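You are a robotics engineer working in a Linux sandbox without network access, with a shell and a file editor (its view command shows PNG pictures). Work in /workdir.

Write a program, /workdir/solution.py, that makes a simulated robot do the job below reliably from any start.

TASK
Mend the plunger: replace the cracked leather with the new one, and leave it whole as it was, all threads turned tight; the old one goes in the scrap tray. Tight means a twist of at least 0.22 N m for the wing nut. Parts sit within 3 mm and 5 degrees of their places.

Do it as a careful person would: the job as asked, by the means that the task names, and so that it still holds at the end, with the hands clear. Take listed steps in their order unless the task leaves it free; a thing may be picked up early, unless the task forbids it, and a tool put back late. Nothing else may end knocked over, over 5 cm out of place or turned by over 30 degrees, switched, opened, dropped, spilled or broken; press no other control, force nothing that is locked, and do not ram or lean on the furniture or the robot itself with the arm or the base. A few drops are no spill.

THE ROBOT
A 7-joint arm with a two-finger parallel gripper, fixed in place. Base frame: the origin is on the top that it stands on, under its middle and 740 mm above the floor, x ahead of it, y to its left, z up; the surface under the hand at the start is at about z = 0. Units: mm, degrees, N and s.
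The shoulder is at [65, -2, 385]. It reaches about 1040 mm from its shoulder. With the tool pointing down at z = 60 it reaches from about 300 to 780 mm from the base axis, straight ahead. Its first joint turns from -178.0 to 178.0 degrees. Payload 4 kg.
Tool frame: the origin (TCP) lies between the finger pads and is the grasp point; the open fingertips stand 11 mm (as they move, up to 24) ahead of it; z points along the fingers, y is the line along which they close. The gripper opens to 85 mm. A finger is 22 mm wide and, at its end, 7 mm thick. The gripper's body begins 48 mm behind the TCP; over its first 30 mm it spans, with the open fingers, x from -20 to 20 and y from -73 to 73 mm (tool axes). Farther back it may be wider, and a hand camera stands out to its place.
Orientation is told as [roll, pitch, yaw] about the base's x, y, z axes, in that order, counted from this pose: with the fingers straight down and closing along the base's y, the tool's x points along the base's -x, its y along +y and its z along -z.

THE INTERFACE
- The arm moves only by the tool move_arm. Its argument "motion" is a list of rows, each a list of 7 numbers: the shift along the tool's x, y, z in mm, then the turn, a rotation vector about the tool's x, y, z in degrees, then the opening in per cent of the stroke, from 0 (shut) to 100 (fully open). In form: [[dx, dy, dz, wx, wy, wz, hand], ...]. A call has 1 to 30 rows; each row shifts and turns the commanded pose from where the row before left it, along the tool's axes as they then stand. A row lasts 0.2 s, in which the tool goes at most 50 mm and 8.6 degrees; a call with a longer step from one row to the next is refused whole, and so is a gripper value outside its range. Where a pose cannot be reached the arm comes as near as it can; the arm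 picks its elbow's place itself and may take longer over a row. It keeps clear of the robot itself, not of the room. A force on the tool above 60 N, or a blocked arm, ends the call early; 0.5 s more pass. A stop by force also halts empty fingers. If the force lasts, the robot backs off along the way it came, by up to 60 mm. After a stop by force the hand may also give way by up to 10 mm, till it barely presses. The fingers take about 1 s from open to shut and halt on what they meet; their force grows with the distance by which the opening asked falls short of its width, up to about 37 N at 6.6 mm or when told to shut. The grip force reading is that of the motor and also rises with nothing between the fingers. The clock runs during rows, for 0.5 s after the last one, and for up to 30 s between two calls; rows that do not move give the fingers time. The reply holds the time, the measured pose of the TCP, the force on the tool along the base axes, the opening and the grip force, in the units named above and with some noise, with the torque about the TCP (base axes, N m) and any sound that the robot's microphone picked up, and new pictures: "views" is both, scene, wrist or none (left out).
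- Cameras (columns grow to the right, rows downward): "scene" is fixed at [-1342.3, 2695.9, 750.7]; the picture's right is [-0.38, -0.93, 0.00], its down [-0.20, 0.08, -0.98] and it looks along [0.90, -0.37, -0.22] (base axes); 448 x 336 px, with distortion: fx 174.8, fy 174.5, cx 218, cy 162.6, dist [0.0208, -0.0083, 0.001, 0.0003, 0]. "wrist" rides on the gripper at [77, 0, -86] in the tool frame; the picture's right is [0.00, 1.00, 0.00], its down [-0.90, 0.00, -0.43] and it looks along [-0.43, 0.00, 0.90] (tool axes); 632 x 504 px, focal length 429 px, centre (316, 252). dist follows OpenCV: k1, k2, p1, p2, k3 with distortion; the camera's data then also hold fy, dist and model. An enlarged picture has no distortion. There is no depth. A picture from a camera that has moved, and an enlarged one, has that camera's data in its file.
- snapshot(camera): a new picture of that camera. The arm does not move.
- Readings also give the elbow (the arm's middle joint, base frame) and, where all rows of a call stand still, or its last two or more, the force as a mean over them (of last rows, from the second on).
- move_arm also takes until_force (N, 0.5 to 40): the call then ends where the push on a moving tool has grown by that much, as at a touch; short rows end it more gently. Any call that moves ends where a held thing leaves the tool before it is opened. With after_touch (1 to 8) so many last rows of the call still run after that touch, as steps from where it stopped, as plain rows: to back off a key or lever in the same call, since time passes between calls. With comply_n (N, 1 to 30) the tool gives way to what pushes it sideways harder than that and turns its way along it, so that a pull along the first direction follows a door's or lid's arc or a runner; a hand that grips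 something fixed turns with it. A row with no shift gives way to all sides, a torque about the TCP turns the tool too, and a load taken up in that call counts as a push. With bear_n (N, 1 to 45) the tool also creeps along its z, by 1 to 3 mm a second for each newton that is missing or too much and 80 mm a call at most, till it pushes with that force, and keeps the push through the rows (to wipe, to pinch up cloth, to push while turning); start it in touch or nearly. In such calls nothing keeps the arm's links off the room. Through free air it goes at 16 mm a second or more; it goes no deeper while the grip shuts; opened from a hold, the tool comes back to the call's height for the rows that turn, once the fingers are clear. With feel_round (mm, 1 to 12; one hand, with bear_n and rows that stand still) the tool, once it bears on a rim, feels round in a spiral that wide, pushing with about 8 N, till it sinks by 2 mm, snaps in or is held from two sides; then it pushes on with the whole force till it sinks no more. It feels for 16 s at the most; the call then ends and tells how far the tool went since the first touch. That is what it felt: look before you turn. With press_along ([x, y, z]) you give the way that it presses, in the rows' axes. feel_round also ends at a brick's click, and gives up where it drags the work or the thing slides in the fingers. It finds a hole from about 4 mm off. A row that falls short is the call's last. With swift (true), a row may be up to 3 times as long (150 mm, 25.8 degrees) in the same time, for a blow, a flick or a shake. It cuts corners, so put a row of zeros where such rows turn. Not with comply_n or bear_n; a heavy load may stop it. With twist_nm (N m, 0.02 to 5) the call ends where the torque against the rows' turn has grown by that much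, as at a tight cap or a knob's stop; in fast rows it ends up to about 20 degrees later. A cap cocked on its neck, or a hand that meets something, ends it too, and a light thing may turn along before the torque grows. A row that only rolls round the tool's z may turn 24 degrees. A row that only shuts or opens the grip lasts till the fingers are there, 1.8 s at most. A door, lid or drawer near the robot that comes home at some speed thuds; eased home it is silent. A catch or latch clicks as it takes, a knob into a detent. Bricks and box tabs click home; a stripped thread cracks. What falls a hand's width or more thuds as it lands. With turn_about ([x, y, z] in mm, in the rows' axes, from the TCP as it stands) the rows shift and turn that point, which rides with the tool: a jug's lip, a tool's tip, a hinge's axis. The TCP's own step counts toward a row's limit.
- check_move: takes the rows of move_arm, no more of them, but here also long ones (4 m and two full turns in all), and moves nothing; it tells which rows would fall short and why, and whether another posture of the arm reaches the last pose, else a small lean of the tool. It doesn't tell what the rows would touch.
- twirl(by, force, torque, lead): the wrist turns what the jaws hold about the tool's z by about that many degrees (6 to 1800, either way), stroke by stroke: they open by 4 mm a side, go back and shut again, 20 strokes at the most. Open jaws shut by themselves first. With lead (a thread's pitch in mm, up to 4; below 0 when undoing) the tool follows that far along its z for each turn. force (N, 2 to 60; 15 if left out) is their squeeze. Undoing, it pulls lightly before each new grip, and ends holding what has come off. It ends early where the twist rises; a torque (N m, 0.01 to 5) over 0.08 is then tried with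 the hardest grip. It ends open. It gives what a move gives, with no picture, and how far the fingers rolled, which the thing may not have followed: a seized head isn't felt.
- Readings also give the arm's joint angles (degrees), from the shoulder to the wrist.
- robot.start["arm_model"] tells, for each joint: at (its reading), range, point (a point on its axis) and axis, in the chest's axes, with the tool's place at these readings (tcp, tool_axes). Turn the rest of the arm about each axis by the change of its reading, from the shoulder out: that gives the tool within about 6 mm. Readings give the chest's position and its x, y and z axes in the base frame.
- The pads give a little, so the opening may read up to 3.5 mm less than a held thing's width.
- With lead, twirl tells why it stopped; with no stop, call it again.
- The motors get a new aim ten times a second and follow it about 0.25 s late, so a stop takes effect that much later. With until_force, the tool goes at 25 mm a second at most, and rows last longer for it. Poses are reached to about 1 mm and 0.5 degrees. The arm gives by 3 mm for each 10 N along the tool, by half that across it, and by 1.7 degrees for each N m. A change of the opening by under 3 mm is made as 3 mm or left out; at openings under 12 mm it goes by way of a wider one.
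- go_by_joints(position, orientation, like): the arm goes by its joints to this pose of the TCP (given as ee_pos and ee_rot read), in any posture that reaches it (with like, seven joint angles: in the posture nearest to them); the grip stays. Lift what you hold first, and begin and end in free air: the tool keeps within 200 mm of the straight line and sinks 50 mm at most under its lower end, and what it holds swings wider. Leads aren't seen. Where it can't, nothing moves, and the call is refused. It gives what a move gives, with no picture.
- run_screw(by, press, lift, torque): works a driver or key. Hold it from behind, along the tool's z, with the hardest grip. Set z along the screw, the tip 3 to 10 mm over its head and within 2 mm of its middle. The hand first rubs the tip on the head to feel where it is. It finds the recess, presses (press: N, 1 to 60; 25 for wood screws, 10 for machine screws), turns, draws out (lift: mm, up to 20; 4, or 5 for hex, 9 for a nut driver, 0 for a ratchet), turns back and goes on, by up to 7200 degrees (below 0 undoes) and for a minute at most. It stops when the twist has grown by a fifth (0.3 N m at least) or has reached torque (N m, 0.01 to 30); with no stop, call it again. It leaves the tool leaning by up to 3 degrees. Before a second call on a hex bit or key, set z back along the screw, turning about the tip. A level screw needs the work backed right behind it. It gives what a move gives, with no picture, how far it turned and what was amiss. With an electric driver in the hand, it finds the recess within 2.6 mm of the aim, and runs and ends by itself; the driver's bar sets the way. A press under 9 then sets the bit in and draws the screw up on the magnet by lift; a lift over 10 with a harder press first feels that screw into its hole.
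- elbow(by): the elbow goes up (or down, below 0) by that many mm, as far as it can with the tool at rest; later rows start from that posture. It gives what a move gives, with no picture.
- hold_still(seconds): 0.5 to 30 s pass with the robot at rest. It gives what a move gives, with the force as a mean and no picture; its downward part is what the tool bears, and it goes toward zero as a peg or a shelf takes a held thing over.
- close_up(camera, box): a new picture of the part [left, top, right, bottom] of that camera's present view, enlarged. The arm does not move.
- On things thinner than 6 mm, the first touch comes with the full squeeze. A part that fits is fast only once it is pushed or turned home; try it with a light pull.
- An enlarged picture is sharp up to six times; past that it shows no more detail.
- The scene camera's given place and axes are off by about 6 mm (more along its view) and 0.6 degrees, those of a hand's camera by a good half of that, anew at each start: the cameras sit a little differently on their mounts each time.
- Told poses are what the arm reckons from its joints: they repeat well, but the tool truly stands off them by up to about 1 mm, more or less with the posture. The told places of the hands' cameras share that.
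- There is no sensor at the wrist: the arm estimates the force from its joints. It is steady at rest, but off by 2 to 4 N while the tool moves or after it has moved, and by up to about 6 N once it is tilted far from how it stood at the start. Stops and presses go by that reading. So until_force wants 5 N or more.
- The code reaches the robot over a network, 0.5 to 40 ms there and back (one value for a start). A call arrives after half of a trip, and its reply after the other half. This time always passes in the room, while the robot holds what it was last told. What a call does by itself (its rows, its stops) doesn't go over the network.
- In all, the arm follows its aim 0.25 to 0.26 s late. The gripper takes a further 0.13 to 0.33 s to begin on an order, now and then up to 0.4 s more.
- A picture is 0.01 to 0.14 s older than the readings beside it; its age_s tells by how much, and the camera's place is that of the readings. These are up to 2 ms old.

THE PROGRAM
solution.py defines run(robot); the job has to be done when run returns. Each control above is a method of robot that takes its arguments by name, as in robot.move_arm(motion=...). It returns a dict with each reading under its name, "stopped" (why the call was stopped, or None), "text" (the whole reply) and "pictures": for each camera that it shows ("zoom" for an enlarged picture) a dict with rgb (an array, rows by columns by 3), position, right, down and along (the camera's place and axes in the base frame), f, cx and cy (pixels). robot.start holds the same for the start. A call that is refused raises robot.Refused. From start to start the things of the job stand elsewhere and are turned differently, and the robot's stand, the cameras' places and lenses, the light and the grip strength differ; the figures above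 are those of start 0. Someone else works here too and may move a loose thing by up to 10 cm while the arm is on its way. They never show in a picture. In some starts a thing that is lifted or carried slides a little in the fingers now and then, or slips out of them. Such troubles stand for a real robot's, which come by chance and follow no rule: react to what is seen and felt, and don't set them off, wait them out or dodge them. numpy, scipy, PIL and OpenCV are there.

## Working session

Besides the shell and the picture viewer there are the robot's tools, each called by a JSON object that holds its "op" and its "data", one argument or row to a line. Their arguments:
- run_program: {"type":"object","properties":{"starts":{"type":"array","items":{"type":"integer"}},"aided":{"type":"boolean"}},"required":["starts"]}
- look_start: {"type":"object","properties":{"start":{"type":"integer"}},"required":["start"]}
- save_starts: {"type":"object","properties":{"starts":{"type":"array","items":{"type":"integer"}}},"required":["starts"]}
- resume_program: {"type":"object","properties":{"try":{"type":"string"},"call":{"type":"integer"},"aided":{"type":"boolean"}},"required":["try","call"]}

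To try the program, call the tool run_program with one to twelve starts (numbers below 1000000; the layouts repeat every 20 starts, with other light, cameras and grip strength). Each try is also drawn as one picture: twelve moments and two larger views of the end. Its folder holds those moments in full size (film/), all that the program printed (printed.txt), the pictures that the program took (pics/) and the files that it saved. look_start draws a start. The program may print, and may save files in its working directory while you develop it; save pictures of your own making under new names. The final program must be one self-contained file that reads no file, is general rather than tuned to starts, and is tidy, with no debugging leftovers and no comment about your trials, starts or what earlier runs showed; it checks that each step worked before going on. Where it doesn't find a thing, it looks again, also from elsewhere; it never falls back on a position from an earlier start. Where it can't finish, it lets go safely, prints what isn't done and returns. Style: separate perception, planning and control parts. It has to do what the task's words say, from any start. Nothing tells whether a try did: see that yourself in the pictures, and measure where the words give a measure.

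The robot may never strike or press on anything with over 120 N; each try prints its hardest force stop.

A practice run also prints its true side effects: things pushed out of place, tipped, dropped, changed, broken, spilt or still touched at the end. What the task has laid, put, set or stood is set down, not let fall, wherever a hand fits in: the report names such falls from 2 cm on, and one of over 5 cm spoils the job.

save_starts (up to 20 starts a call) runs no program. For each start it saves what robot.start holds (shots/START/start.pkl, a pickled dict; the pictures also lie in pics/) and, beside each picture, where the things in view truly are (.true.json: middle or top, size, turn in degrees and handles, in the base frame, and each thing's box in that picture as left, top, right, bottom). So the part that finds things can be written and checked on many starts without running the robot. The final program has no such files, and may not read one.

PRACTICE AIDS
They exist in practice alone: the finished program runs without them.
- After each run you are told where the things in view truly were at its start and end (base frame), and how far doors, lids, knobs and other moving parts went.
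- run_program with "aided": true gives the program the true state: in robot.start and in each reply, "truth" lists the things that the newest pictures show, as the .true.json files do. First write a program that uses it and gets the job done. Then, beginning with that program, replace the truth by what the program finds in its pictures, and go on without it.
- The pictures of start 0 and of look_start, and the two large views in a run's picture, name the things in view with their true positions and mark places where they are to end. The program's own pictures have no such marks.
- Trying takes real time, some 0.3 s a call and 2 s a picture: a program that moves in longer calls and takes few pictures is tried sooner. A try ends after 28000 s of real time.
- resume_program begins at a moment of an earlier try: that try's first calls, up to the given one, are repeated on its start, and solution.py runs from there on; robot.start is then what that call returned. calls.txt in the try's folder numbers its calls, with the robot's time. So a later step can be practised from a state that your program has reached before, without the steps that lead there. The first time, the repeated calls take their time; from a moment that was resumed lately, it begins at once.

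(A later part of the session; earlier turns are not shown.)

```bash
cd /workdir; cat dev/p0_head.py dev/p1_see.py
```

```text
"""Mend the pump plunger: swap its cracked cup leather for the new one.

The wing nut, the valve cage and the brass ring come off the stud and are parked on
the bench, the cracked leather goes into the scrap tray, and the stack is built up
again on the new leather and screwed tight.

Units are mm, degrees, N and N m. A pose is a 4 x 4 matrix in the robot's base frame.
"""
import itertools

import cv2
import numpy as np
from scipy.optimize import least_squares, minimize
from scipy.spatial import cKDTree
from scipy.spatial.transform import Rotation


class Trouble(Exception):
    """A step cannot be finished."""


# ======================================================================== geometry

UP = np.array([0., 0., 1.])
TOOL_DOWN = np.diag([-1., 1., -1., 1.])
CAMERA_IN_TOOL = np.array([77., 0., -86.])


def pose_of(position=(0, 0, 0), rpy=(0, 0, 0)):
    pose = np.eye(4)
    pose[:3, :3] = Rotation.from_euler('xyz', rpy, degrees=True).as_matrix()
    pose[:3, 3] = position
    return pose


def tool_pose(position, yaw, lean=0., roll=0.):
    """Fingers down, turned by yaw; a positive lean lifts the camera's side."""
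    return pose_of(position, (roll, lean, yaw)) @ TOOL_DOWN


def tool_angles(pose):
    """Roll, lean and yaw of a tool pose."""
    return Rotation.from_matrix((pose @ TOOL_DOWN)[:3, :3]).as_euler('xyz', degrees=True)


def twist_pose(twist):
    """Pose of a shift and a rotation vector."""
    pose = np.eye(4)
    pose[:3, :3] = Rotation.from_rotvec(twist[3:], degrees=True).as_matrix()
    pose[:3, 3] = twist[:3]
    return pose


def twist_of(pose):
    return np.r_[pose[:3, 3], Rotation.from_matrix(pose[:3, :3]).as_rotvec(degrees=True)]


def level_poses(xy, yaws):
    """A stack of upright poses on the bench."""
    poses = np.tile(np.eye(4), (len(xy), 1, 1))
    cos, sin = np.cos(np.radians(yaws)), np.sin(np.radians(yaws))
    poses[:, 0, 0], poses[:, 0, 1], poses[:, 1, 0], poses[:, 1, 1] = cos, -sin, sin, cos
    poses[:, :2, 3] = xy
    return poses


def inverse(pose):
    return np.linalg.inv(pose)


def placed(pose, points):
    """The points carried by one pose, or by each of a stack of poses."""
    return points @ np.swapaxes(pose[..., :3, :3], -1, -2) + pose[..., None, :3, 3]


def shifted(pose, shift):
    return pose_of(shift) @ pose


def raised(pose, height):
    return shifted(pose, height * UP)


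def wrapped(angle, period=360.):
    return (angle + period / 2) % period - period / 2


def bearing(vector):
    return np.degrees(np.arctan2(vector[1], vector[0]))


def heading(angle):
    return np.array([np.cos(np.radians(angle)), np.sin(np.radians(angle)), 0.])


def tilt_of(pose):
    return np.degrees(np.arccos(np.clip(pose[2, 2], -1, 1)))


def circle(radius, z, count=24, centre=(0, 0)):
    angle = (np.arange(count) + .5) * 2 * np.pi / count
    return np.c_[centre[0] + radius * np.cos(angle), centre[1] + radius * np.sin(angle),
                 np.full(count, float(z))]


def polygon(corners, spacing):
    """Points along the sides of a closed polygon."""
    corners = np.asarray(corners, float)
    return np.vstack([np.linspace(a, b, int(np.ceil(np.linalg.norm(b - a) / spacing)), False)
                      for a, b in zip(corners, np.roll(corners, -1, 0))])


def rectangle(half_x, half_y, z, spacing):
    return polygon([(half_x, half_y, z), (-half_x, half_y, z),
                    (-half_x, -half_y, z), (half_x, -half_y, z)], spacing)


def lattice(*axes):
    return np.array(list(itertools.product(*axes)), float)


# ====================================================================== perception

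# Tests on a pixel's red and blue (log ratios to green) and its log brightness, all three
# counted from the bench's own, which takes out the light and the camera's colour cast.
COLOURS = {
    'bench': lambda r, b, v: (np.hypot(r - .005, b + .015) < .05) & (v > -1),
    'paper': lambda r, b, v: (np.hypot(r + .04, b - .135) < .04) & (v > -.6),
    'steel': lambda r, b, v: (np.hypot(r + .08, b - .21) < .05) & (v > -.75),
    'bright': lambda r, b, v: (np.hypot(r + .04, b - .17) < .13) & (v > -.6),
    'green': lambda r, b, v: (r < -.15) & (b < .15) & (v < -.3),
    'red': lambda r, b, v: r > .5,
    'brass': lambda r, b, v: (b < -.18) & (r > .02) & (r < -.5 * b + .02) & (r < .33),
    'tan': lambda r, b, v: (b < -.24) & (r > .2) & (r > -.5 * b + .02),
    'brown': lambda r, b, v: (r > .18) & (r < .4) & (b > -.25) & (b < -.03),
    'black': lambda r, b, v: (np.hypot(r, b - .15) < .15) & (v < -.9),
}


def log_colour(rgb):
    logs = np.log(cv2.GaussianBlur(rgb.astype(np.float32), (0, 0), 1) + 4)
    return np.dstack([logs[..., 0] - logs[..., 1], logs[..., 2] - logs[..., 1], logs.mean(2)])


def bench_colour(pictures):
    """The yellowest of the colours that fill much of the pictures."""
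    pixels = np.vstack([log_colour(p['rgb'])[:300:3, ::3].reshape(-1, 3) for p in pictures])
    seeds = pixels[::37]
    share = cKDTree(pixels[:, :2]).query_ball_point(seeds[:, :2], .03, return_length=True)
    common = seeds[share > .3 * share.max()]
    colour = common[np.argmin(common[:, 1])]
    for _ in range(5):
        colour = np.median(pixels[np.linalg.norm(pixels[:, :2] - colour[:2], axis=1) < .04], 0)
    return colour


def finger_reach(gap):
    """How far the fingertips stand ahead of the TCP at this opening."""
    return np.interp(gap, [0, 21, 45, 58, 85], [24, 23.5, 21.3, 19, 11])


class View:
    """A wrist picture, with the camera's pose and the picture's colour classes."""

    def __init__(self, picture, tool, gap, bench, mount=None):
        self.tool = tool
        self.told = np.eye(4)
        axes = np.array([picture['right'], picture['down'], picture['along']]).T
        self.told[:3, :3] = Rotation.from_matrix(axes).as_matrix()
        self.told[:3, 3] = picture['position']
        self.camera = self.told if mount is None else self.told @ mount
        self.focal = picture['f']
        self.centre = np.array([picture['cx'], picture['cy']]) - .5
        self.image = cv2.GaussianBlur(picture['rgb'].astype(np.float32), (0, 0), .7)
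        self.bench = bench
        self.free = self._beside_fingers(gap, slack=4 if mount is None else .5)
        self._rgb, self._masks = picture['rgb'], {}

    def _beside_fingers(self, gap, slack):
        free = np.ones(self.image.shape[:2], np.uint8)
        inner, tip = gap / 2 - slack, finger_reach(gap) + slack
        pad = lattice((-11 - slack, 11 + slack), (inner, gap / 2 + 8 + slack), (tip, tip - 40))
        back = lattice((-13, 13), (inner + 3, gap / 2 + 22 + slack), (tip - 24, -50))
        link = lattice((-20, 20), (inner + 8, 95), (tip - 46, -55))
        for side, block in itertools.product((1, -1), (pad, back, link)):
            corners = self.project(placed(self.tool, block * (1, side, 1)))
            cv2.fillConvexPoly(free, cv2.convexHull(corners.round().astype(np.int32)), 0)
        return free.astype(bool)

    def mask(self, colours):
        """Where the picture has one of these colours (names parted by blanks)."""
        if colours not in self._masks:
            channels = np.moveaxis(log_colour(self._rgb) - self.bench, 2, 0)
            tests = [COLOURS[name](*channels) for name in colours.split()]
            self._masks[colours] = np.any(tests, 0) & self.free
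        return self._masks[colours]

    def project(self, points, camera=None):
        camera = self.camera if camera is None else camera
        local = (points - camera[:3, 3]) @ camera[:3, :3]
        return self.centre + self.focal * local[..., :2] / np.maximum(local[..., 2:], 1)

    def unproject(self, pixels, z):
        """Where the rays through the pixels come down to the height z."""
        rays = np.c_[(pixels - self.centre) / self.focal, np.ones(len(pixels))]
        rays = rays @ self.camera[:3, :3].T
        return self.camera[:3, 3] + rays * (z - self.camera[2, 3]) / np.minimum(rays[:, 2:], -.05)

    def lookup(self, mask, points):
        """The mask's value at each point's pixel; false outside the picture."""
        column, row = np.moveaxis(self.project(points).round().astype(int), -1, 0)
        height, width = mask.shape
        inside = (column >= 0) & (column < width) & (row >= 0) & (row < height)
        return inside & mask[row.clip(0, height - 1), column.clip(0, width - 1)]


def rim(radius, z, face, side=0, centre=(0, 0), count=None):
    """Edge samples of a circle: point, tangent and the normals of the two faces that meet.

    face is +1 or -1 as the flat face looks up or down, side is 1 on an outer wall."""
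    points = circle(radius, z, count or int(12 + 2 * radius), centre)
    radial = (points - (*centre, z)) / radius
    flat = np.tile(face * UP, (len(points), 1))
    return np.stack([points, np.cross(UP, radial), flat, radial if side else flat], 1)


class Shape:
    """A thing's looks, in its own frame.

    probes: (colours, points) that show these colours; the first probe's first point is
    the anchor from which a search starts. rims: its edges. walls: (radius, bottom, top)
    of round walls, whose outlines are edges too. period: its turn symmetry, 0 if round."""

    def __init__(self, probes, rims=(), walls=(), period=0, grain=6):
        self.probes, self.walls, self.period, self.grain = probes, walls, period, grain
        self.rims = np.concatenate(rims) if rims else np.zeros((0, 4, 3))

    def edges(self, pose, eye):
        """Points and tangents of the edges that face the eye, in the thing's frame."""
        eye = placed(inverse(pose), eye[None])[0]
        facing = np.einsum('nkd,nd->nk', self.rims[:, 2:], eye - self.rims[:, 0]).max(1) > 0
        points, tangents = [self.rims[facing, 0]], [self.rims[facing, 1]]
        for radius, bottom, top in self.walls:
            if np.hypot(*eye[:2]) > 1.3 * radius:
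                spread = np.degrees(np.arccos(radius / np.hypot(*eye[:2])))
                heights = np.arange(bottom + 1.5, top - 1, 2.5)[:, None] * UP
                for side in (1, -1):
                    points.append(radius * heading(bearing(eye) + side * spread) + heights)
                    tangents.append(np.tile(UP, (len(heights), 1)))
        return np.vstack(points), np.vstack(tangents)


def likeness(views, shape, poses):
    """For each pose, how well the probes meet their colours: 0 to 1."""
    score = np.ones(len(poses))
    for colours, points in shape.probes:
        world = placed(poses, points)
        hits = sum(view.lookup(view.mask(colours), world).mean(1) for view in views)
        seen = sum(view.lookup(view.free, world).mean(1) for view in views)
        score *= (hits + .02) / (np.maximum(seen, .7) + .02)
    return score ** (1 / len(shape.probes))


def align(views, shape, pose, reach, turn=0.):
    """The likest pose near this one, shifted along the bench and turned about the vertical."""
    while True:
        steps = np.linspace(-1, 1, 7)
        trials = lattice(steps * reach, steps * reach, steps * turn if turn else (0,))
        poses = level_poses(trials[:, :2] + pose[:2, 3], trials[:, 2])
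        scores = likeness(views, shape, poses @ shifted(pose, -pose[:3, 3] * (1, 1, 0)))
        best = trials[scores > scores.max() - .01].mean(0)
        pose = pose_of((*(best[:2] + pose[:2, 3]), 0), (0, 0, best[2])) @ shifted(
            pose, -pose[:3, 3] * (1, 1, 0))
        if reach < shape.grain / 2:
            return pose, likeness(views, shape, pose[None])[0]
        reach, turn = reach / 2, turn / 2


def search(views, shape, allowed=None):
    """The likest pose of a thing that stands anywhere on the bench, and its score."""
    colours, (anchor, *_) = shape.probes[0]
    spots = np.vstack([view.unproject(np.argwhere(view.mask(colours))[::3, ::-1], anchor[2])
                       for view in views])[:, :2]
    spots = np.unique((spots / shape.grain).round(), axis=0) * shape.grain
    spots = spots[np.hypot(*spots.T) < 1200]
    if allowed is not None and len(spots):
        spots = spots[allowed(spots)]
    if not len(spots):
        return None, 0.
    step = 10 if shape.period else 0
    yaws = np.arange(0, shape.period, step) if step else (0,)
    trials = [level_poses(spots, yaw) @ pose_of(-anchor * (1, 1, 0)) for yaw in yaws]
    scores = np.concatenate([likeness(views, shape, poses) for poses in trials])
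    trials = np.concatenate(trials)[np.argsort(-scores)[:4]]
    return best_of(align(views, shape, pose, shape.grain, step) for pose in trials)


def best_of(findings):
    return max(findings, key=lambda finding: finding[1], default=(None, 0.))


def edge_offsets(view, points, tangents, reach):
    """For each model point: how its pixel moves across the edge as the point moves, how
    many pixels away the picture's edge lies, and how clear that edge is."""
    pixels = view.project(points)
    along = view.project(points + .1 * tangents) - pixels
    normals = along[:, ::-1] * (1, -1) / (np.linalg.norm(along, axis=1)[:, None] + 1e-9)
    slopes = np.stack([((view.project(points + .01 * axis) - pixels) * normals).sum(1) / .01
                       for axis in np.eye(3)], 1)
    span = max(reach * np.median(np.linalg.norm(slopes, axis=1)), 1.5)
    steps = np.arange(-np.ceil(2 * span) - 2, np.ceil(2 * span) + 3) / 2
    grid = (pixels[:, None] + steps[:, None] * normals[:, None]).astype(np.float32)
    profile = cv2.remap(view.image, grid[..., 0], grid[..., 1], cv2.INTER_CUBIC,
                        borderMode=cv2.BORDER_REPLICATE)
    contrast = np.linalg.norm(profile[:, 2:] - profile[:, :-2], axis=2)
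    before, middle, after = contrast[:, :-2], contrast[:, 1:-1], contrast[:, 2:]
    peaks = np.sqrt(middle) * ((middle >= before) & (middle > after))
    peaks = peaks * np.exp(-.5 * (steps[2:-2] / span) ** 2)
    pick = (np.arange(len(points)), peaks.argmax(1))
    bend = np.minimum(before[pick] + after[pick] - 2 * middle[pick], -1e-6)
    offsets = steps[2:-2][pick[1]] + np.clip((before[pick] - after[pick]) / bend / 4, -.25, .25)
    clearness = np.clip((middle[pick] - 2.5) / 6, 0, 1) * (peaks[pick] > 0)
    return slopes, offsets, clearness


def fit_edges(views, shape, pose, play, axes=np.eye(3), reach=2.5):
    """Fit a pose to the pictures' edges. play is the spread allowed for the three shifts
    and three turns along axes. Returns the pose and the share of the edges that were met."""
    start, twist, play = pose, np.zeros(6), np.maximum(play, 1e-3)
    about = np.eye(4)
    about[:3, :3], about[:3, 3] = axes, placed(pose, shape.rims[:, 0]).mean(0)
    for reach in np.geomspace(reach, .5, 5):
        rows, offsets, clearness = [], [], []
        for view in views:
            points, tangents = shape.edges(pose, view.camera[:3, 3])
            points, tangents = placed(pose, points), tangents @ pose[:3, :3].T
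            seen = view.lookup(view.free, points)
            if seen.sum() > 5:
                slopes, away, clear = edge_offsets(view, points[seen], tangents[seen], reach)
                turns = np.radians(np.cross(points[seen] - about[:3, 3], slopes))
                rows.append(np.c_[slopes @ axes, turns @ axes])
                offsets.append(away)
                clearness.append(clear)
        if not rows:
            return start, 0.
        rows, offsets, clearness = np.vstack(rows), np.hstack(offsets), np.hstack(clearness)
        step = np.zeros(6)
        for scale in np.geomspace(max(2 * np.median(abs(offsets)), .5), .5, 6):
            weights = clearness / (1 + ((offsets - rows @ step) / scale) ** 2) ** 2
            step = np.linalg.solve(rows.T * weights @ rows + np.diag(play ** -2.),
                                   rows.T * weights @ offsets - twist / play ** 2)
        twist = twist + step
        pose = about @ twist_pose(twist) @ inverse(about) @ start
    return pose, np.mean(clearness * (abs(offsets - rows @ step) < .8))
```

```bash
cd /workdir; cat dev/p2_things.py dev/p3_plan.py
```

```text
# ---------------------------------------------------------------- what things look like

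STUD_TIP = 157.
LEAFLET_FOOT = lattice((-210, 210), (-96.5, 96.5), (0,))
LEAFLET_FACE = np.array([(-210, -96.5, 0), (210, -96.5, 0), (210, 54.5, 265), (-210, 54.5, 265)])
TRAY_HALF, TRAY_HEIGHT, TRAY_FLOOR = (65., 50.), 25., 4.
PLATE_HALF, PLATE_TOP = (70., 45.), 10.
SCREWS = lattice((-58.1, 58.1), (-33.1, 33.1), (10.7,))
WINGS = np.array([(13, 0, 9), (16, 0, 12), (18, 0, 19), (21, 0, 15), (21, 0, 21)], float)
WINGS = np.vstack([WINGS, WINGS * (-1, 1, 1)])

TRAY = Shape(
    [('steel', np.vstack([(0, 0, TRAY_FLOOR), rectangle(50, 35, TRAY_FLOOR, 25)])),
     ('bench', rectangle(76, 61, 12, 25))],
    period=180, grain=12)
PLUNGER = Shape(
    [('green', circle(17, 143, 10)[[2, 1, 3, 6, 7, 8]]), ('brass', circle(8, STUD_TIP, 8)),
     ('brown', rectangle(65, 40, PLATE_TOP, 25)), ('bench', rectangle(80, 55, 5, 30))],
    period=360)
SCREW = Shape([('bright', circle(2, 0, 8)), ('brown', circle(6.5, 0, 12))],
              [rim(3.6, 0, 1)], grain=2)
HEAD = Shape(
    [('brass', circle(8, STUD_TIP, 16)), ('bright', circle(2, STUD_TIP, 8))],
    [rim(10.5, STUD_TIP, 1), rim(5.35, STUD_TIP, 1), rim(22.5, 143, 1)], grain=2)
STUD = Shape([('bright', circle(3, STUD_TIP, 12))], [rim(4.3, STUD_TIP, 1)], grain=2)


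def find_leaflet(views):
    """Pose of the standing leaflet whose outline covers the most paper and the least bench."""
    gains = [(view.mask('paper') * 1. - 2 * view.mask('bench'))[::4, ::4] for view in views]
    paper = np.vstack([view.unproject(np.argwhere(view.mask('paper'))[::20, ::-1], 120)
                       for view in views])
    if len(paper) < 200:
        return None

    def loss(place):
        pose, total = level_poses(place[None, :2], place[2] / 3)[0], 0.
        for view, gain in zip(views, gains):
            outline = np.zeros(gain.shape, np.uint8)
            for piece in (LEAFLET_FOOT, LEAFLET_FACE):
                corners = (4 * view.project(placed(pose, piece))).clip(-3e4, 3e4).astype(np.int32)
                cv2.fillConvexPoly(outline, cv2.convexHull(corners), 1, shift=4)
            total -= gain[outline > 0].sum()
        return total

    fits = []
    for yaw in range(0, 360, 30):
        start = np.r_[np.median(paper[:, :2], 0), 3 * yaw]
        options = dict(initial_simplex=start + 50 * np.eye(4, 3), xatol=2, fatol=20)
        fits.append(minimize(loss, start, method='Nelder-Mead', options=options))
    x, y, yaw = min(fits, key=lambda fit: fit.fun).x
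    return pose_of((x, y, 0), (0, 0, yaw / 3))


class Part:
    """A loose part, in a frame under its middle with z along its bore.

    seat: the height of its underside on the stud. grip: the TCP's place in its frame, as
    (toward the wrist, up). leans: the tool's leans that suit it. squeeze: the opening to
    ask for when holding it. soft: it goes oval in the fingers."""

    def __init__(self, name, colours, inside, rims, radius, height, seat, grip,
                 leans=(0,), squeeze=0., soft=False, period=0):
        self.name, self.radius, self.height, self.seat = name, radius, height, seat
        self.grip, self.leans, self.squeeze, self.soft = grip, leans, squeeze, soft
        self.span = np.hypot(inside[:, 0], inside[:, 1]).max() + 3
        self.body = np.vstack([circle(self.span, z, 12) for z in (0, height / 2, height + 5)])
        walls = [] if soft else [(radius, 0, height)]
        self.shape = Shape([(colours, inside)], rims, walls, period, grain=3)
        around = ('bench steel', circle(self.span + 9, height / 2, 16))
        self.standing = Shape([(colours, inside), around], rims, walls, period)


def cup_leather(name, colours):
    return Part(name, colours, np.vstack([circle(14, 4, 8), circle(26.5, 19, 16)]),
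                [rim(29, 19, 1, 1), rim(25.9, 19, 1), rim(5.55, 4, 1, count=32)],
                radius=29, height=19, seat=75, grip=(3, 24.5), leans=(38, 46, 54),
                squeeze=49, soft=True)


NUT = Part('wing nut', 'brass', np.vstack([circle(8, 14, 8), circle(8, 2, 4), WINGS]),
           [rim(10.5, 14, 1, 1), rim(5.35, 14, 1), rim(10.5, 0, -1, 1)],
           radius=10.5, height=14, seat=143, grip=(0, 26), period=180)
CAGE = Part('valve cage', 'green', np.vstack([circle(20, 35, 16), circle(20, 2, 8)]),
            [rim(22.5, 36, 1, 1), rim(5.5, 36, 1), rim(22.5, 0, -1, 1)],
            radius=22.5, height=36, seat=107, grip=(0, 31))
RING = Part('brass ring', 'brass', np.vstack([circle(20, 27, 16), circle(20, 2, 8)]),
            [rim(22.5, 28, 1, 1), rim(5.55, 28, 1), rim(22.5, 0, -1, 1)],
            radius=22.5, height=28, seat=79, grip=(0, 38.5))
OLD_LEATHER = cup_leather('cracked leather', 'black')
NEW_LEATHER = cup_leather('new leather', 'tan')
NUT_WINGS = Shape([('brass', WINGS)])


def calibrate(views, plunger):
    """The camera's offset on its mount and the plunger's pose, from views round the plunger."""
    screws, heads = [], []
    for view in views:
        head, score = align([view], HEAD, plunger, 16)
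        head, fit = fit_edges([view], HEAD, head, (3, 3, 4, 0, 0, 0), reach=1.5)
        if score < .7 or fit < .4:
            continue
        tip = placed(head, STUD_TIP * UP[None])
        heads.append((view, placed(inverse(view.camera), tip)[0]))
        for screw in SCREWS:
            place, score = align([view], SCREW, plunger @ pose_of(screw), 14)
            place, fit = fit_edges([view], SCREW, place, (2, 2, 0, 0, 0, 0), reach=1.5)
            if score > .8 and fit > .4:
                screws.append((view, screw, view.project(place[:3, 3])))
    if len(heads) < 3 or len(screws) < 4:
        return None

    def model(x):
        return twist_pose(x[:6]), shifted(plunger @ pose_of(rpy=(0, 0, x[8])), (*x[6:8], 0))

    def errors(x):
        mount, stand = model(x)
        terms = [.4 * x[:6] / (3, 3, 3, .3, .3, .3)]
        for view, screw, pixel in screws:
            terms.append(.5 * (view.project(placed(stand, screw[None])[0], view.told @ mount) - pixel))
        for view, seen in heads:
            tip = placed(inverse(view.told @ mount) @ stand, STUD_TIP * UP[None])[0]
            terms.append(view.focal * (tip[:2] / tip[2] - seen[:2] / seen[2]))
            terms.append([100 * (tip[2] / seen[2] - 1)])
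        return np.concatenate(terms)

    fit = least_squares(errors, np.zeros(9), loss='soft_l1', f_scale=.5)
    return model(fit.x) if np.median(abs(fit.fun)) < .8 else None


def settle_part(view, part, pose, reach):
    """Pose of an upright part within reach of this pose, and how well it fits."""
    shape = part.standing if pose[2, 3] < 20 else part.shape
    if shape.period:
        turned = (pose @ pose_of(rpy=(0, 0, yaw)) for yaw in range(0, shape.period, 30))
        pose, score = best_of(align([view], shape, start, reach, 18) for start in turned)
    else:
        pose, score = align([view], shape, pose, reach)
    if score < .6:
        return pose, 0.
    starts = (shifted(pose, shift) for shift in lattice((-2, 0, 2), (-2, 0, 2), (0,)))
    return best_of(fit_edges([view], shape, start, (3, 3, .7, 0, 0, 0), reach=1.5)
                   for start in starts)


def part_on_stud(view, part, plunger, heights):
    """Pose of a part that sits on the stud at about one of these heights, and its fit."""
    pose, fit = best_of(
        fit_edges([view], part.shape, raised(plunger, z), (.3, .3, 3, 0, 0, 0), reach=1.5)
        for z in heights)
    if part.shape.period:
        yaws = np.arange(0, 180, 2)
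        turned = pose @ level_poses(np.zeros((len(yaws), 2)), yaws)
        scores = likeness([view], NUT_WINGS, turned)
        best = np.radians(2 * yaws[scores > scores.max() - .05])
        pose = pose @ pose_of(rpy=(0, 0, np.degrees(np.angle(np.exp(1j * best).sum())) / 2))
    return pose, fit * (likeness([view], part.shape, pose[None])[0] > .6)


def part_in_hand(view, part, hold, gap):
    """The held part's pose in the tool's frame, starting from the last known, and its fit."""
    across = hold[1, :3]
    oval = np.eye(4)
    if part.soft:
        oval[:3, :3] += (min(gap / 57.5, 1) - 1) * np.outer(across, across)

    def fitted(start):
        pose, fit = fit_edges([view], part.shape, view.tool @ start @ oval,
                              (2, .7, 2, 1, 3, 0), view.tool[:3, :3], reach=1.5)
        return inverse(view.tool) @ pose @ inverse(oval), fit

    found = fitted(hold)
    if found[1] > .7:
        return found
    steps = np.arange(-12, 13, 2.)
    slides = lattice(steps, (0,), steps, (0,), range(-30, 31, 6), (0,))
    pads = pose_of((0, 0, 10))
    starts = np.array([pads @ twist_pose(slide) @ inverse(pads) @ hold for slide in slides])
    scores = likeness([view], part.shape, view.tool @ starts @ oval)
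    scores -= .002 * np.linalg.norm(slides / (1, 1, 1, 3, 3, 3), axis=1)
    return best_of([found] + [fitted(start) for start in starts[np.argsort(-scores)[:80]]])


# ======================================================================== planning

class Kinematics:
    """The arm's joints, from the model that the robot gives of itself."""

    def __init__(self, start):
        model = start['arm_model']
        chest = pose_of(start['chest position'])
        chest[:3, :3] = np.transpose(start['chest axes'])
        self.zero, self.limits = np.array(model['at']), np.array(model['range'])
        self.points = placed(chest, np.array(model['point']))
        self.axes = np.array(model['axis']) @ chest[:3, :3].T
        self.axes /= np.linalg.norm(self.axes, axis=1)[:, None]
        tool = pose_of(model['tcp'])
        tool[:3, :3] = Rotation.from_matrix(np.transpose(model['tool_axes'])).as_matrix()
        self.tool = chest @ tool

    def forward(self, joints):
        """The tool's pose, and a point on each joint's axis with that axis."""
        turns = Rotation.from_rotvec(self.axes * np.radians(joints - self.zero)[:, None])
        link, points, axes = np.eye(4), [], []
        for point, axis, turn in zip(self.points, self.axes, turns.as_matrix()):
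            points.append(link[:3, :3] @ point + link[:3, 3])
            axes.append(link[:3, :3] @ axis)
            step = np.eye(4)
            step[:3, :3], step[:3, 3] = turn, point - turn @ point
            link = link @ step
        return link @ self.tool, np.array(points), np.array(axes)

    def solve(self, pose):
        """Joint angles for the pose with the elbow up and the wrist unflipped, or None."""
        for bend in (50, -30):
            joints = np.array([bearing(pose[:3, 3]), 30, 0, 90, 0, bend, swing_of(pose)])
            for _ in range(40):
                tool, points, axes = self.forward(joints)
                turn = Rotation.from_matrix(pose[:3, :3] @ tool[:3, :3].T).as_rotvec()
                error = np.r_[(pose[:3, 3] - tool[:3, 3]) / 300, turn]
                if np.linalg.norm(error) < 1e-3:
                    if abs(joints[4]) < 110:
                        return joints
                    break
                slopes = np.vstack([np.cross(axes, tool[:3, 3] - points).T / 300, axes.T])
                slopes[:, 2] *= .15
                step = np.degrees(slopes.T @ np.linalg.solve(slopes @ slopes.T + 1e-4 * np.eye(6), error))
                step[2] *= .15
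                joints = np.clip(joints + step * min(1, 20 / abs(step).max()),
                                 self.limits[:, 0] + 5, self.limits[:, 1] - 5)
        return None

    def slack(self, joints):
        """Degrees left to the nearest joint limit."""
        return np.minimum(joints - self.limits[:, 0], self.limits[:, 1] - joints).min()


def swing_of(pose):
    """The tool's yaw, counted from the one that puts the camera on the far side."""
    return wrapped(tool_angles(pose)[2] - bearing(pose[:3, 3]) - 180)


def yaw_at(position, swing):
    return bearing(position) + 180 + swing


def glide(start, goal):
    """Poses from start to goal that go round the robot's base and never wind up the wrist."""
    def polar(pose):
        x, y, z = pose[:3, 3]
        return np.r_[np.hypot(x, y), bearing((x, y)), z, tool_angles(pose)[:2], swing_of(pose)]

    first, last = polar(start), polar(goal)
    count = int(max(np.linalg.norm(goal[:3, 3] - start[:3, 3]) / 30,
                    np.linalg.norm((last - first)[3:] + (0, 0, last[1] - first[1])) / 7)) + 1
    return [tool_pose(radius * heading(around) + z * UP, around + 180 + swing, lean, roll)
            for radius, around, z, roll, lean, swing in np.linspace(first, last, count + 1)[1:]]


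def grasp_pose(part, pose, yaw, lean):
    back, up = part.grip
    return tool_pose(pose[:3, 3] + back * heading(yaw) + up * UP, yaw, lean)


def placing_pose(hold, position, yaw):
    """The tool pose that has the held part upright at the position."""
    tool = tool_pose((0, 0, 0), yaw)
    axis = (tool @ hold)[:3, 2]
    turn = np.cross(axis, UP)
    turn *= tilt_of(tool @ hold) / max(np.linalg.norm(turn), 1e-9)
    tool = twist_pose(np.r_[0, 0, 0, turn]) @ tool
    return shifted(tool, position - (tool @ hold)[:3, 3])


def viewing_pose(target, distance, yaw, lean, dip):
    """The tool pose whose camera has the target dip degrees under the line of the fingers."""
    ray = np.array([-np.sin(np.radians(dip)), 0, np.cos(np.radians(dip))])
    tool = tool_pose((0, 0, 0), yaw, lean)
    return shifted(tool, target - placed(tool, (CAMERA_IN_TOOL + distance * ray)[None])[0])


def hand_spheres(gap):
    """Centres and radii of balls that cover the hand, in the tool's frame."""
    tip, side = finger_reach(gap), gap / 2
    groups = [(lattice((-7, 7), (-side - 4, side + 4), (tip - 4, tip - 14, tip - 24)), 4),
              (lattice((0,), (-side - 12, side + 12), (tip - 38,)), 13),
              (lattice((0,), (-side - 14, side + 14), (-42,)), 18),
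              (lattice((0,), (-50, 0, 50), (-68,)), 23),
              (lattice((0,), (0,), range(-115, -290, -40)), 50),
              (lattice((45, 85), (-15, 15), (-105,)), 27)]
    return (np.vstack([centres for centres, _ in groups]),
            np.concatenate([np.full(len(centres), radius) for centres, radius in groups]))


class Planner:
    """Knows what stands on the bench, and picks poses and routes that keep clear of it."""

    CELL = 10.
    CELLS = lattice(np.arange(-300, 1110, CELL), np.arange(-800, 1010, CELL), (0,))

    def __init__(self, kinematics):
        self.kinematics = kinematics
        self.obstacles = {}
        self.occupied = None

    def note(self, name, points):
        if points is None:
            self.obstacles.pop(name, None)
        else:
            self.obstacles[name] = cKDTree(points)

    def note_leaflet(self, pose):
        wedge = lattice(np.linspace(-215, 215, 36), np.linspace(-100, 100, 21), range(0, 275, 10))
        under = (wedge[:, 2] <= 1.76 * (wedge[:, 1] + 102)) & (wedge[:, 2] <= 6 * (104 - wedge[:, 1]))
        self.note('leaflet', placed(pose, wedge[under]))

    def note_plunger(self, pose):
        self.note('stand', placed(pose, np.vstack(
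            [rectangle(*PLATE_HALF, PLATE_TOP, 10)] + [rectangle(32, 26, z, 10) for z in (25, 50)])))
        self.note('stack', placed(pose, np.vstack(
            [circle(26, z, 12) for z in range(65, 170, 10)] + [circle(5, STUD_TIP, 4)])))

    def note_tray(self, pose):
        self.note('tray', placed(pose, rectangle(*TRAY_HALF, TRAY_HEIGHT, 6)))

    def map_bench(self, views):
        """Whatever was not seen as bare bench, and is nothing known, counts as a low obstacle."""
        bare = np.zeros(len(self.CELLS), bool)
        for view in views:
            mask = cv2.erode(view.mask('bench').astype(np.uint8), np.ones((5, 5))) > 0
            bare |= view.lookup(mask, self.CELLS)
        self.occupied = cKDTree(self.CELLS[~bare])
        known = cKDTree(np.vstack([tree.data for tree in self.obstacles.values()]) * (1, 1, 0))
        clutter = self.CELLS[~bare & (known.query(self.CELLS, distance_upper_bound=50)[0] > 48)]
        self.note('clutter', raised(np.eye(4), 20)[:3, 3] + clutter)

    def room(self, poses, gap, load=None, ignore=()):
        """The least distance of the hand, and of its load's points, from the obstacles."""
        centres, radii = hand_spheres(gap)
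        if load is not None:
            centres, radii = np.vstack([centres, load]), np.r_[radii, np.zeros(len(load))]
        points = placed(np.array(poses), centres)
        gaps = [(tree.query(points, distance_upper_bound=150)[0] - radii).min()
                for name, tree in self.obstacles.items() if name not in ignore]
        return min(gaps + [100.])

    def ranked(self, options, gap, load=None, ignore=(), least=2.):
        """Of (poses, cost) options, the pose lists that are clear and in reach, best first."""
        scored = []
        for poses, cost in options:
            room = self.room(poses, gap, load, ignore)
            if room >= least:
                scored.append((cost + 2 * max(25 - room, 0), poses))
        ranking = []
        for cost, poses in sorted(scored, key=lambda option: option[0]):
            if len(ranking) >= 4 and cost > sorted(rank for rank, _ in ranking)[3]:
                break
            solutions = [self.kinematics.solve(pose) for pose in poses]
            if all(joints is not None for joints in solutions):
                slack = min(self.kinematics.slack(joints) for joints in solutions)
                ranking.append((cost + max(20 - slack, 0), poses))
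        return [poses for _, poses in sorted(ranking, key=lambda option: option[0])]

    def routes(self, start, goal, gap, load=None):
        """Clear routes from start to goal, the lowest first."""
        wanted = min(20, self.room([start], gap, load) - 1, self.room([goal], gap, load) - 1)
        top = max(start[2, 3], goal[2, 3])
        plans = [[start, goal]]
        for z in [top] + [z for z in (120, 170, 220, 270, 330, 400) if z > top + 15]:
            plans.append([start, raised(start, z - start[2, 3]), raised(goal, z - goal[2, 3]), goal])
        for plan in plans:
            route = [pose for a, b in zip(plan, plan[1:]) if not np.allclose(a, b)
                     for pose in glide(a, b)] or [goal]
            if self.room(route, gap, load) >= wanted:
                yield route

    def parking_spots(self, near):
        """Bare spots of the bench with room for the hand, the handiest first."""
        reach = np.hypot(self.CELLS[:, 0], self.CELLS[:, 1])
        spots = self.CELLS[(reach > 380) & (reach < 720)]
        room = self.occupied.query(spots)[0]
        for name, tree in self.obstacles.items():
            distance = cKDTree(tree.data * (1, 1, 0)).query(spots)[0]
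            room = np.minimum(room, distance - (40 if name == 'leaflet' else 0))
        cost = np.linalg.norm(spots[:, :2] - near[:2], axis=1) + 4 * np.maximum(85 - room, 0)
        return spots[np.argsort(cost)][room[np.argsort(cost)] > 50]
```

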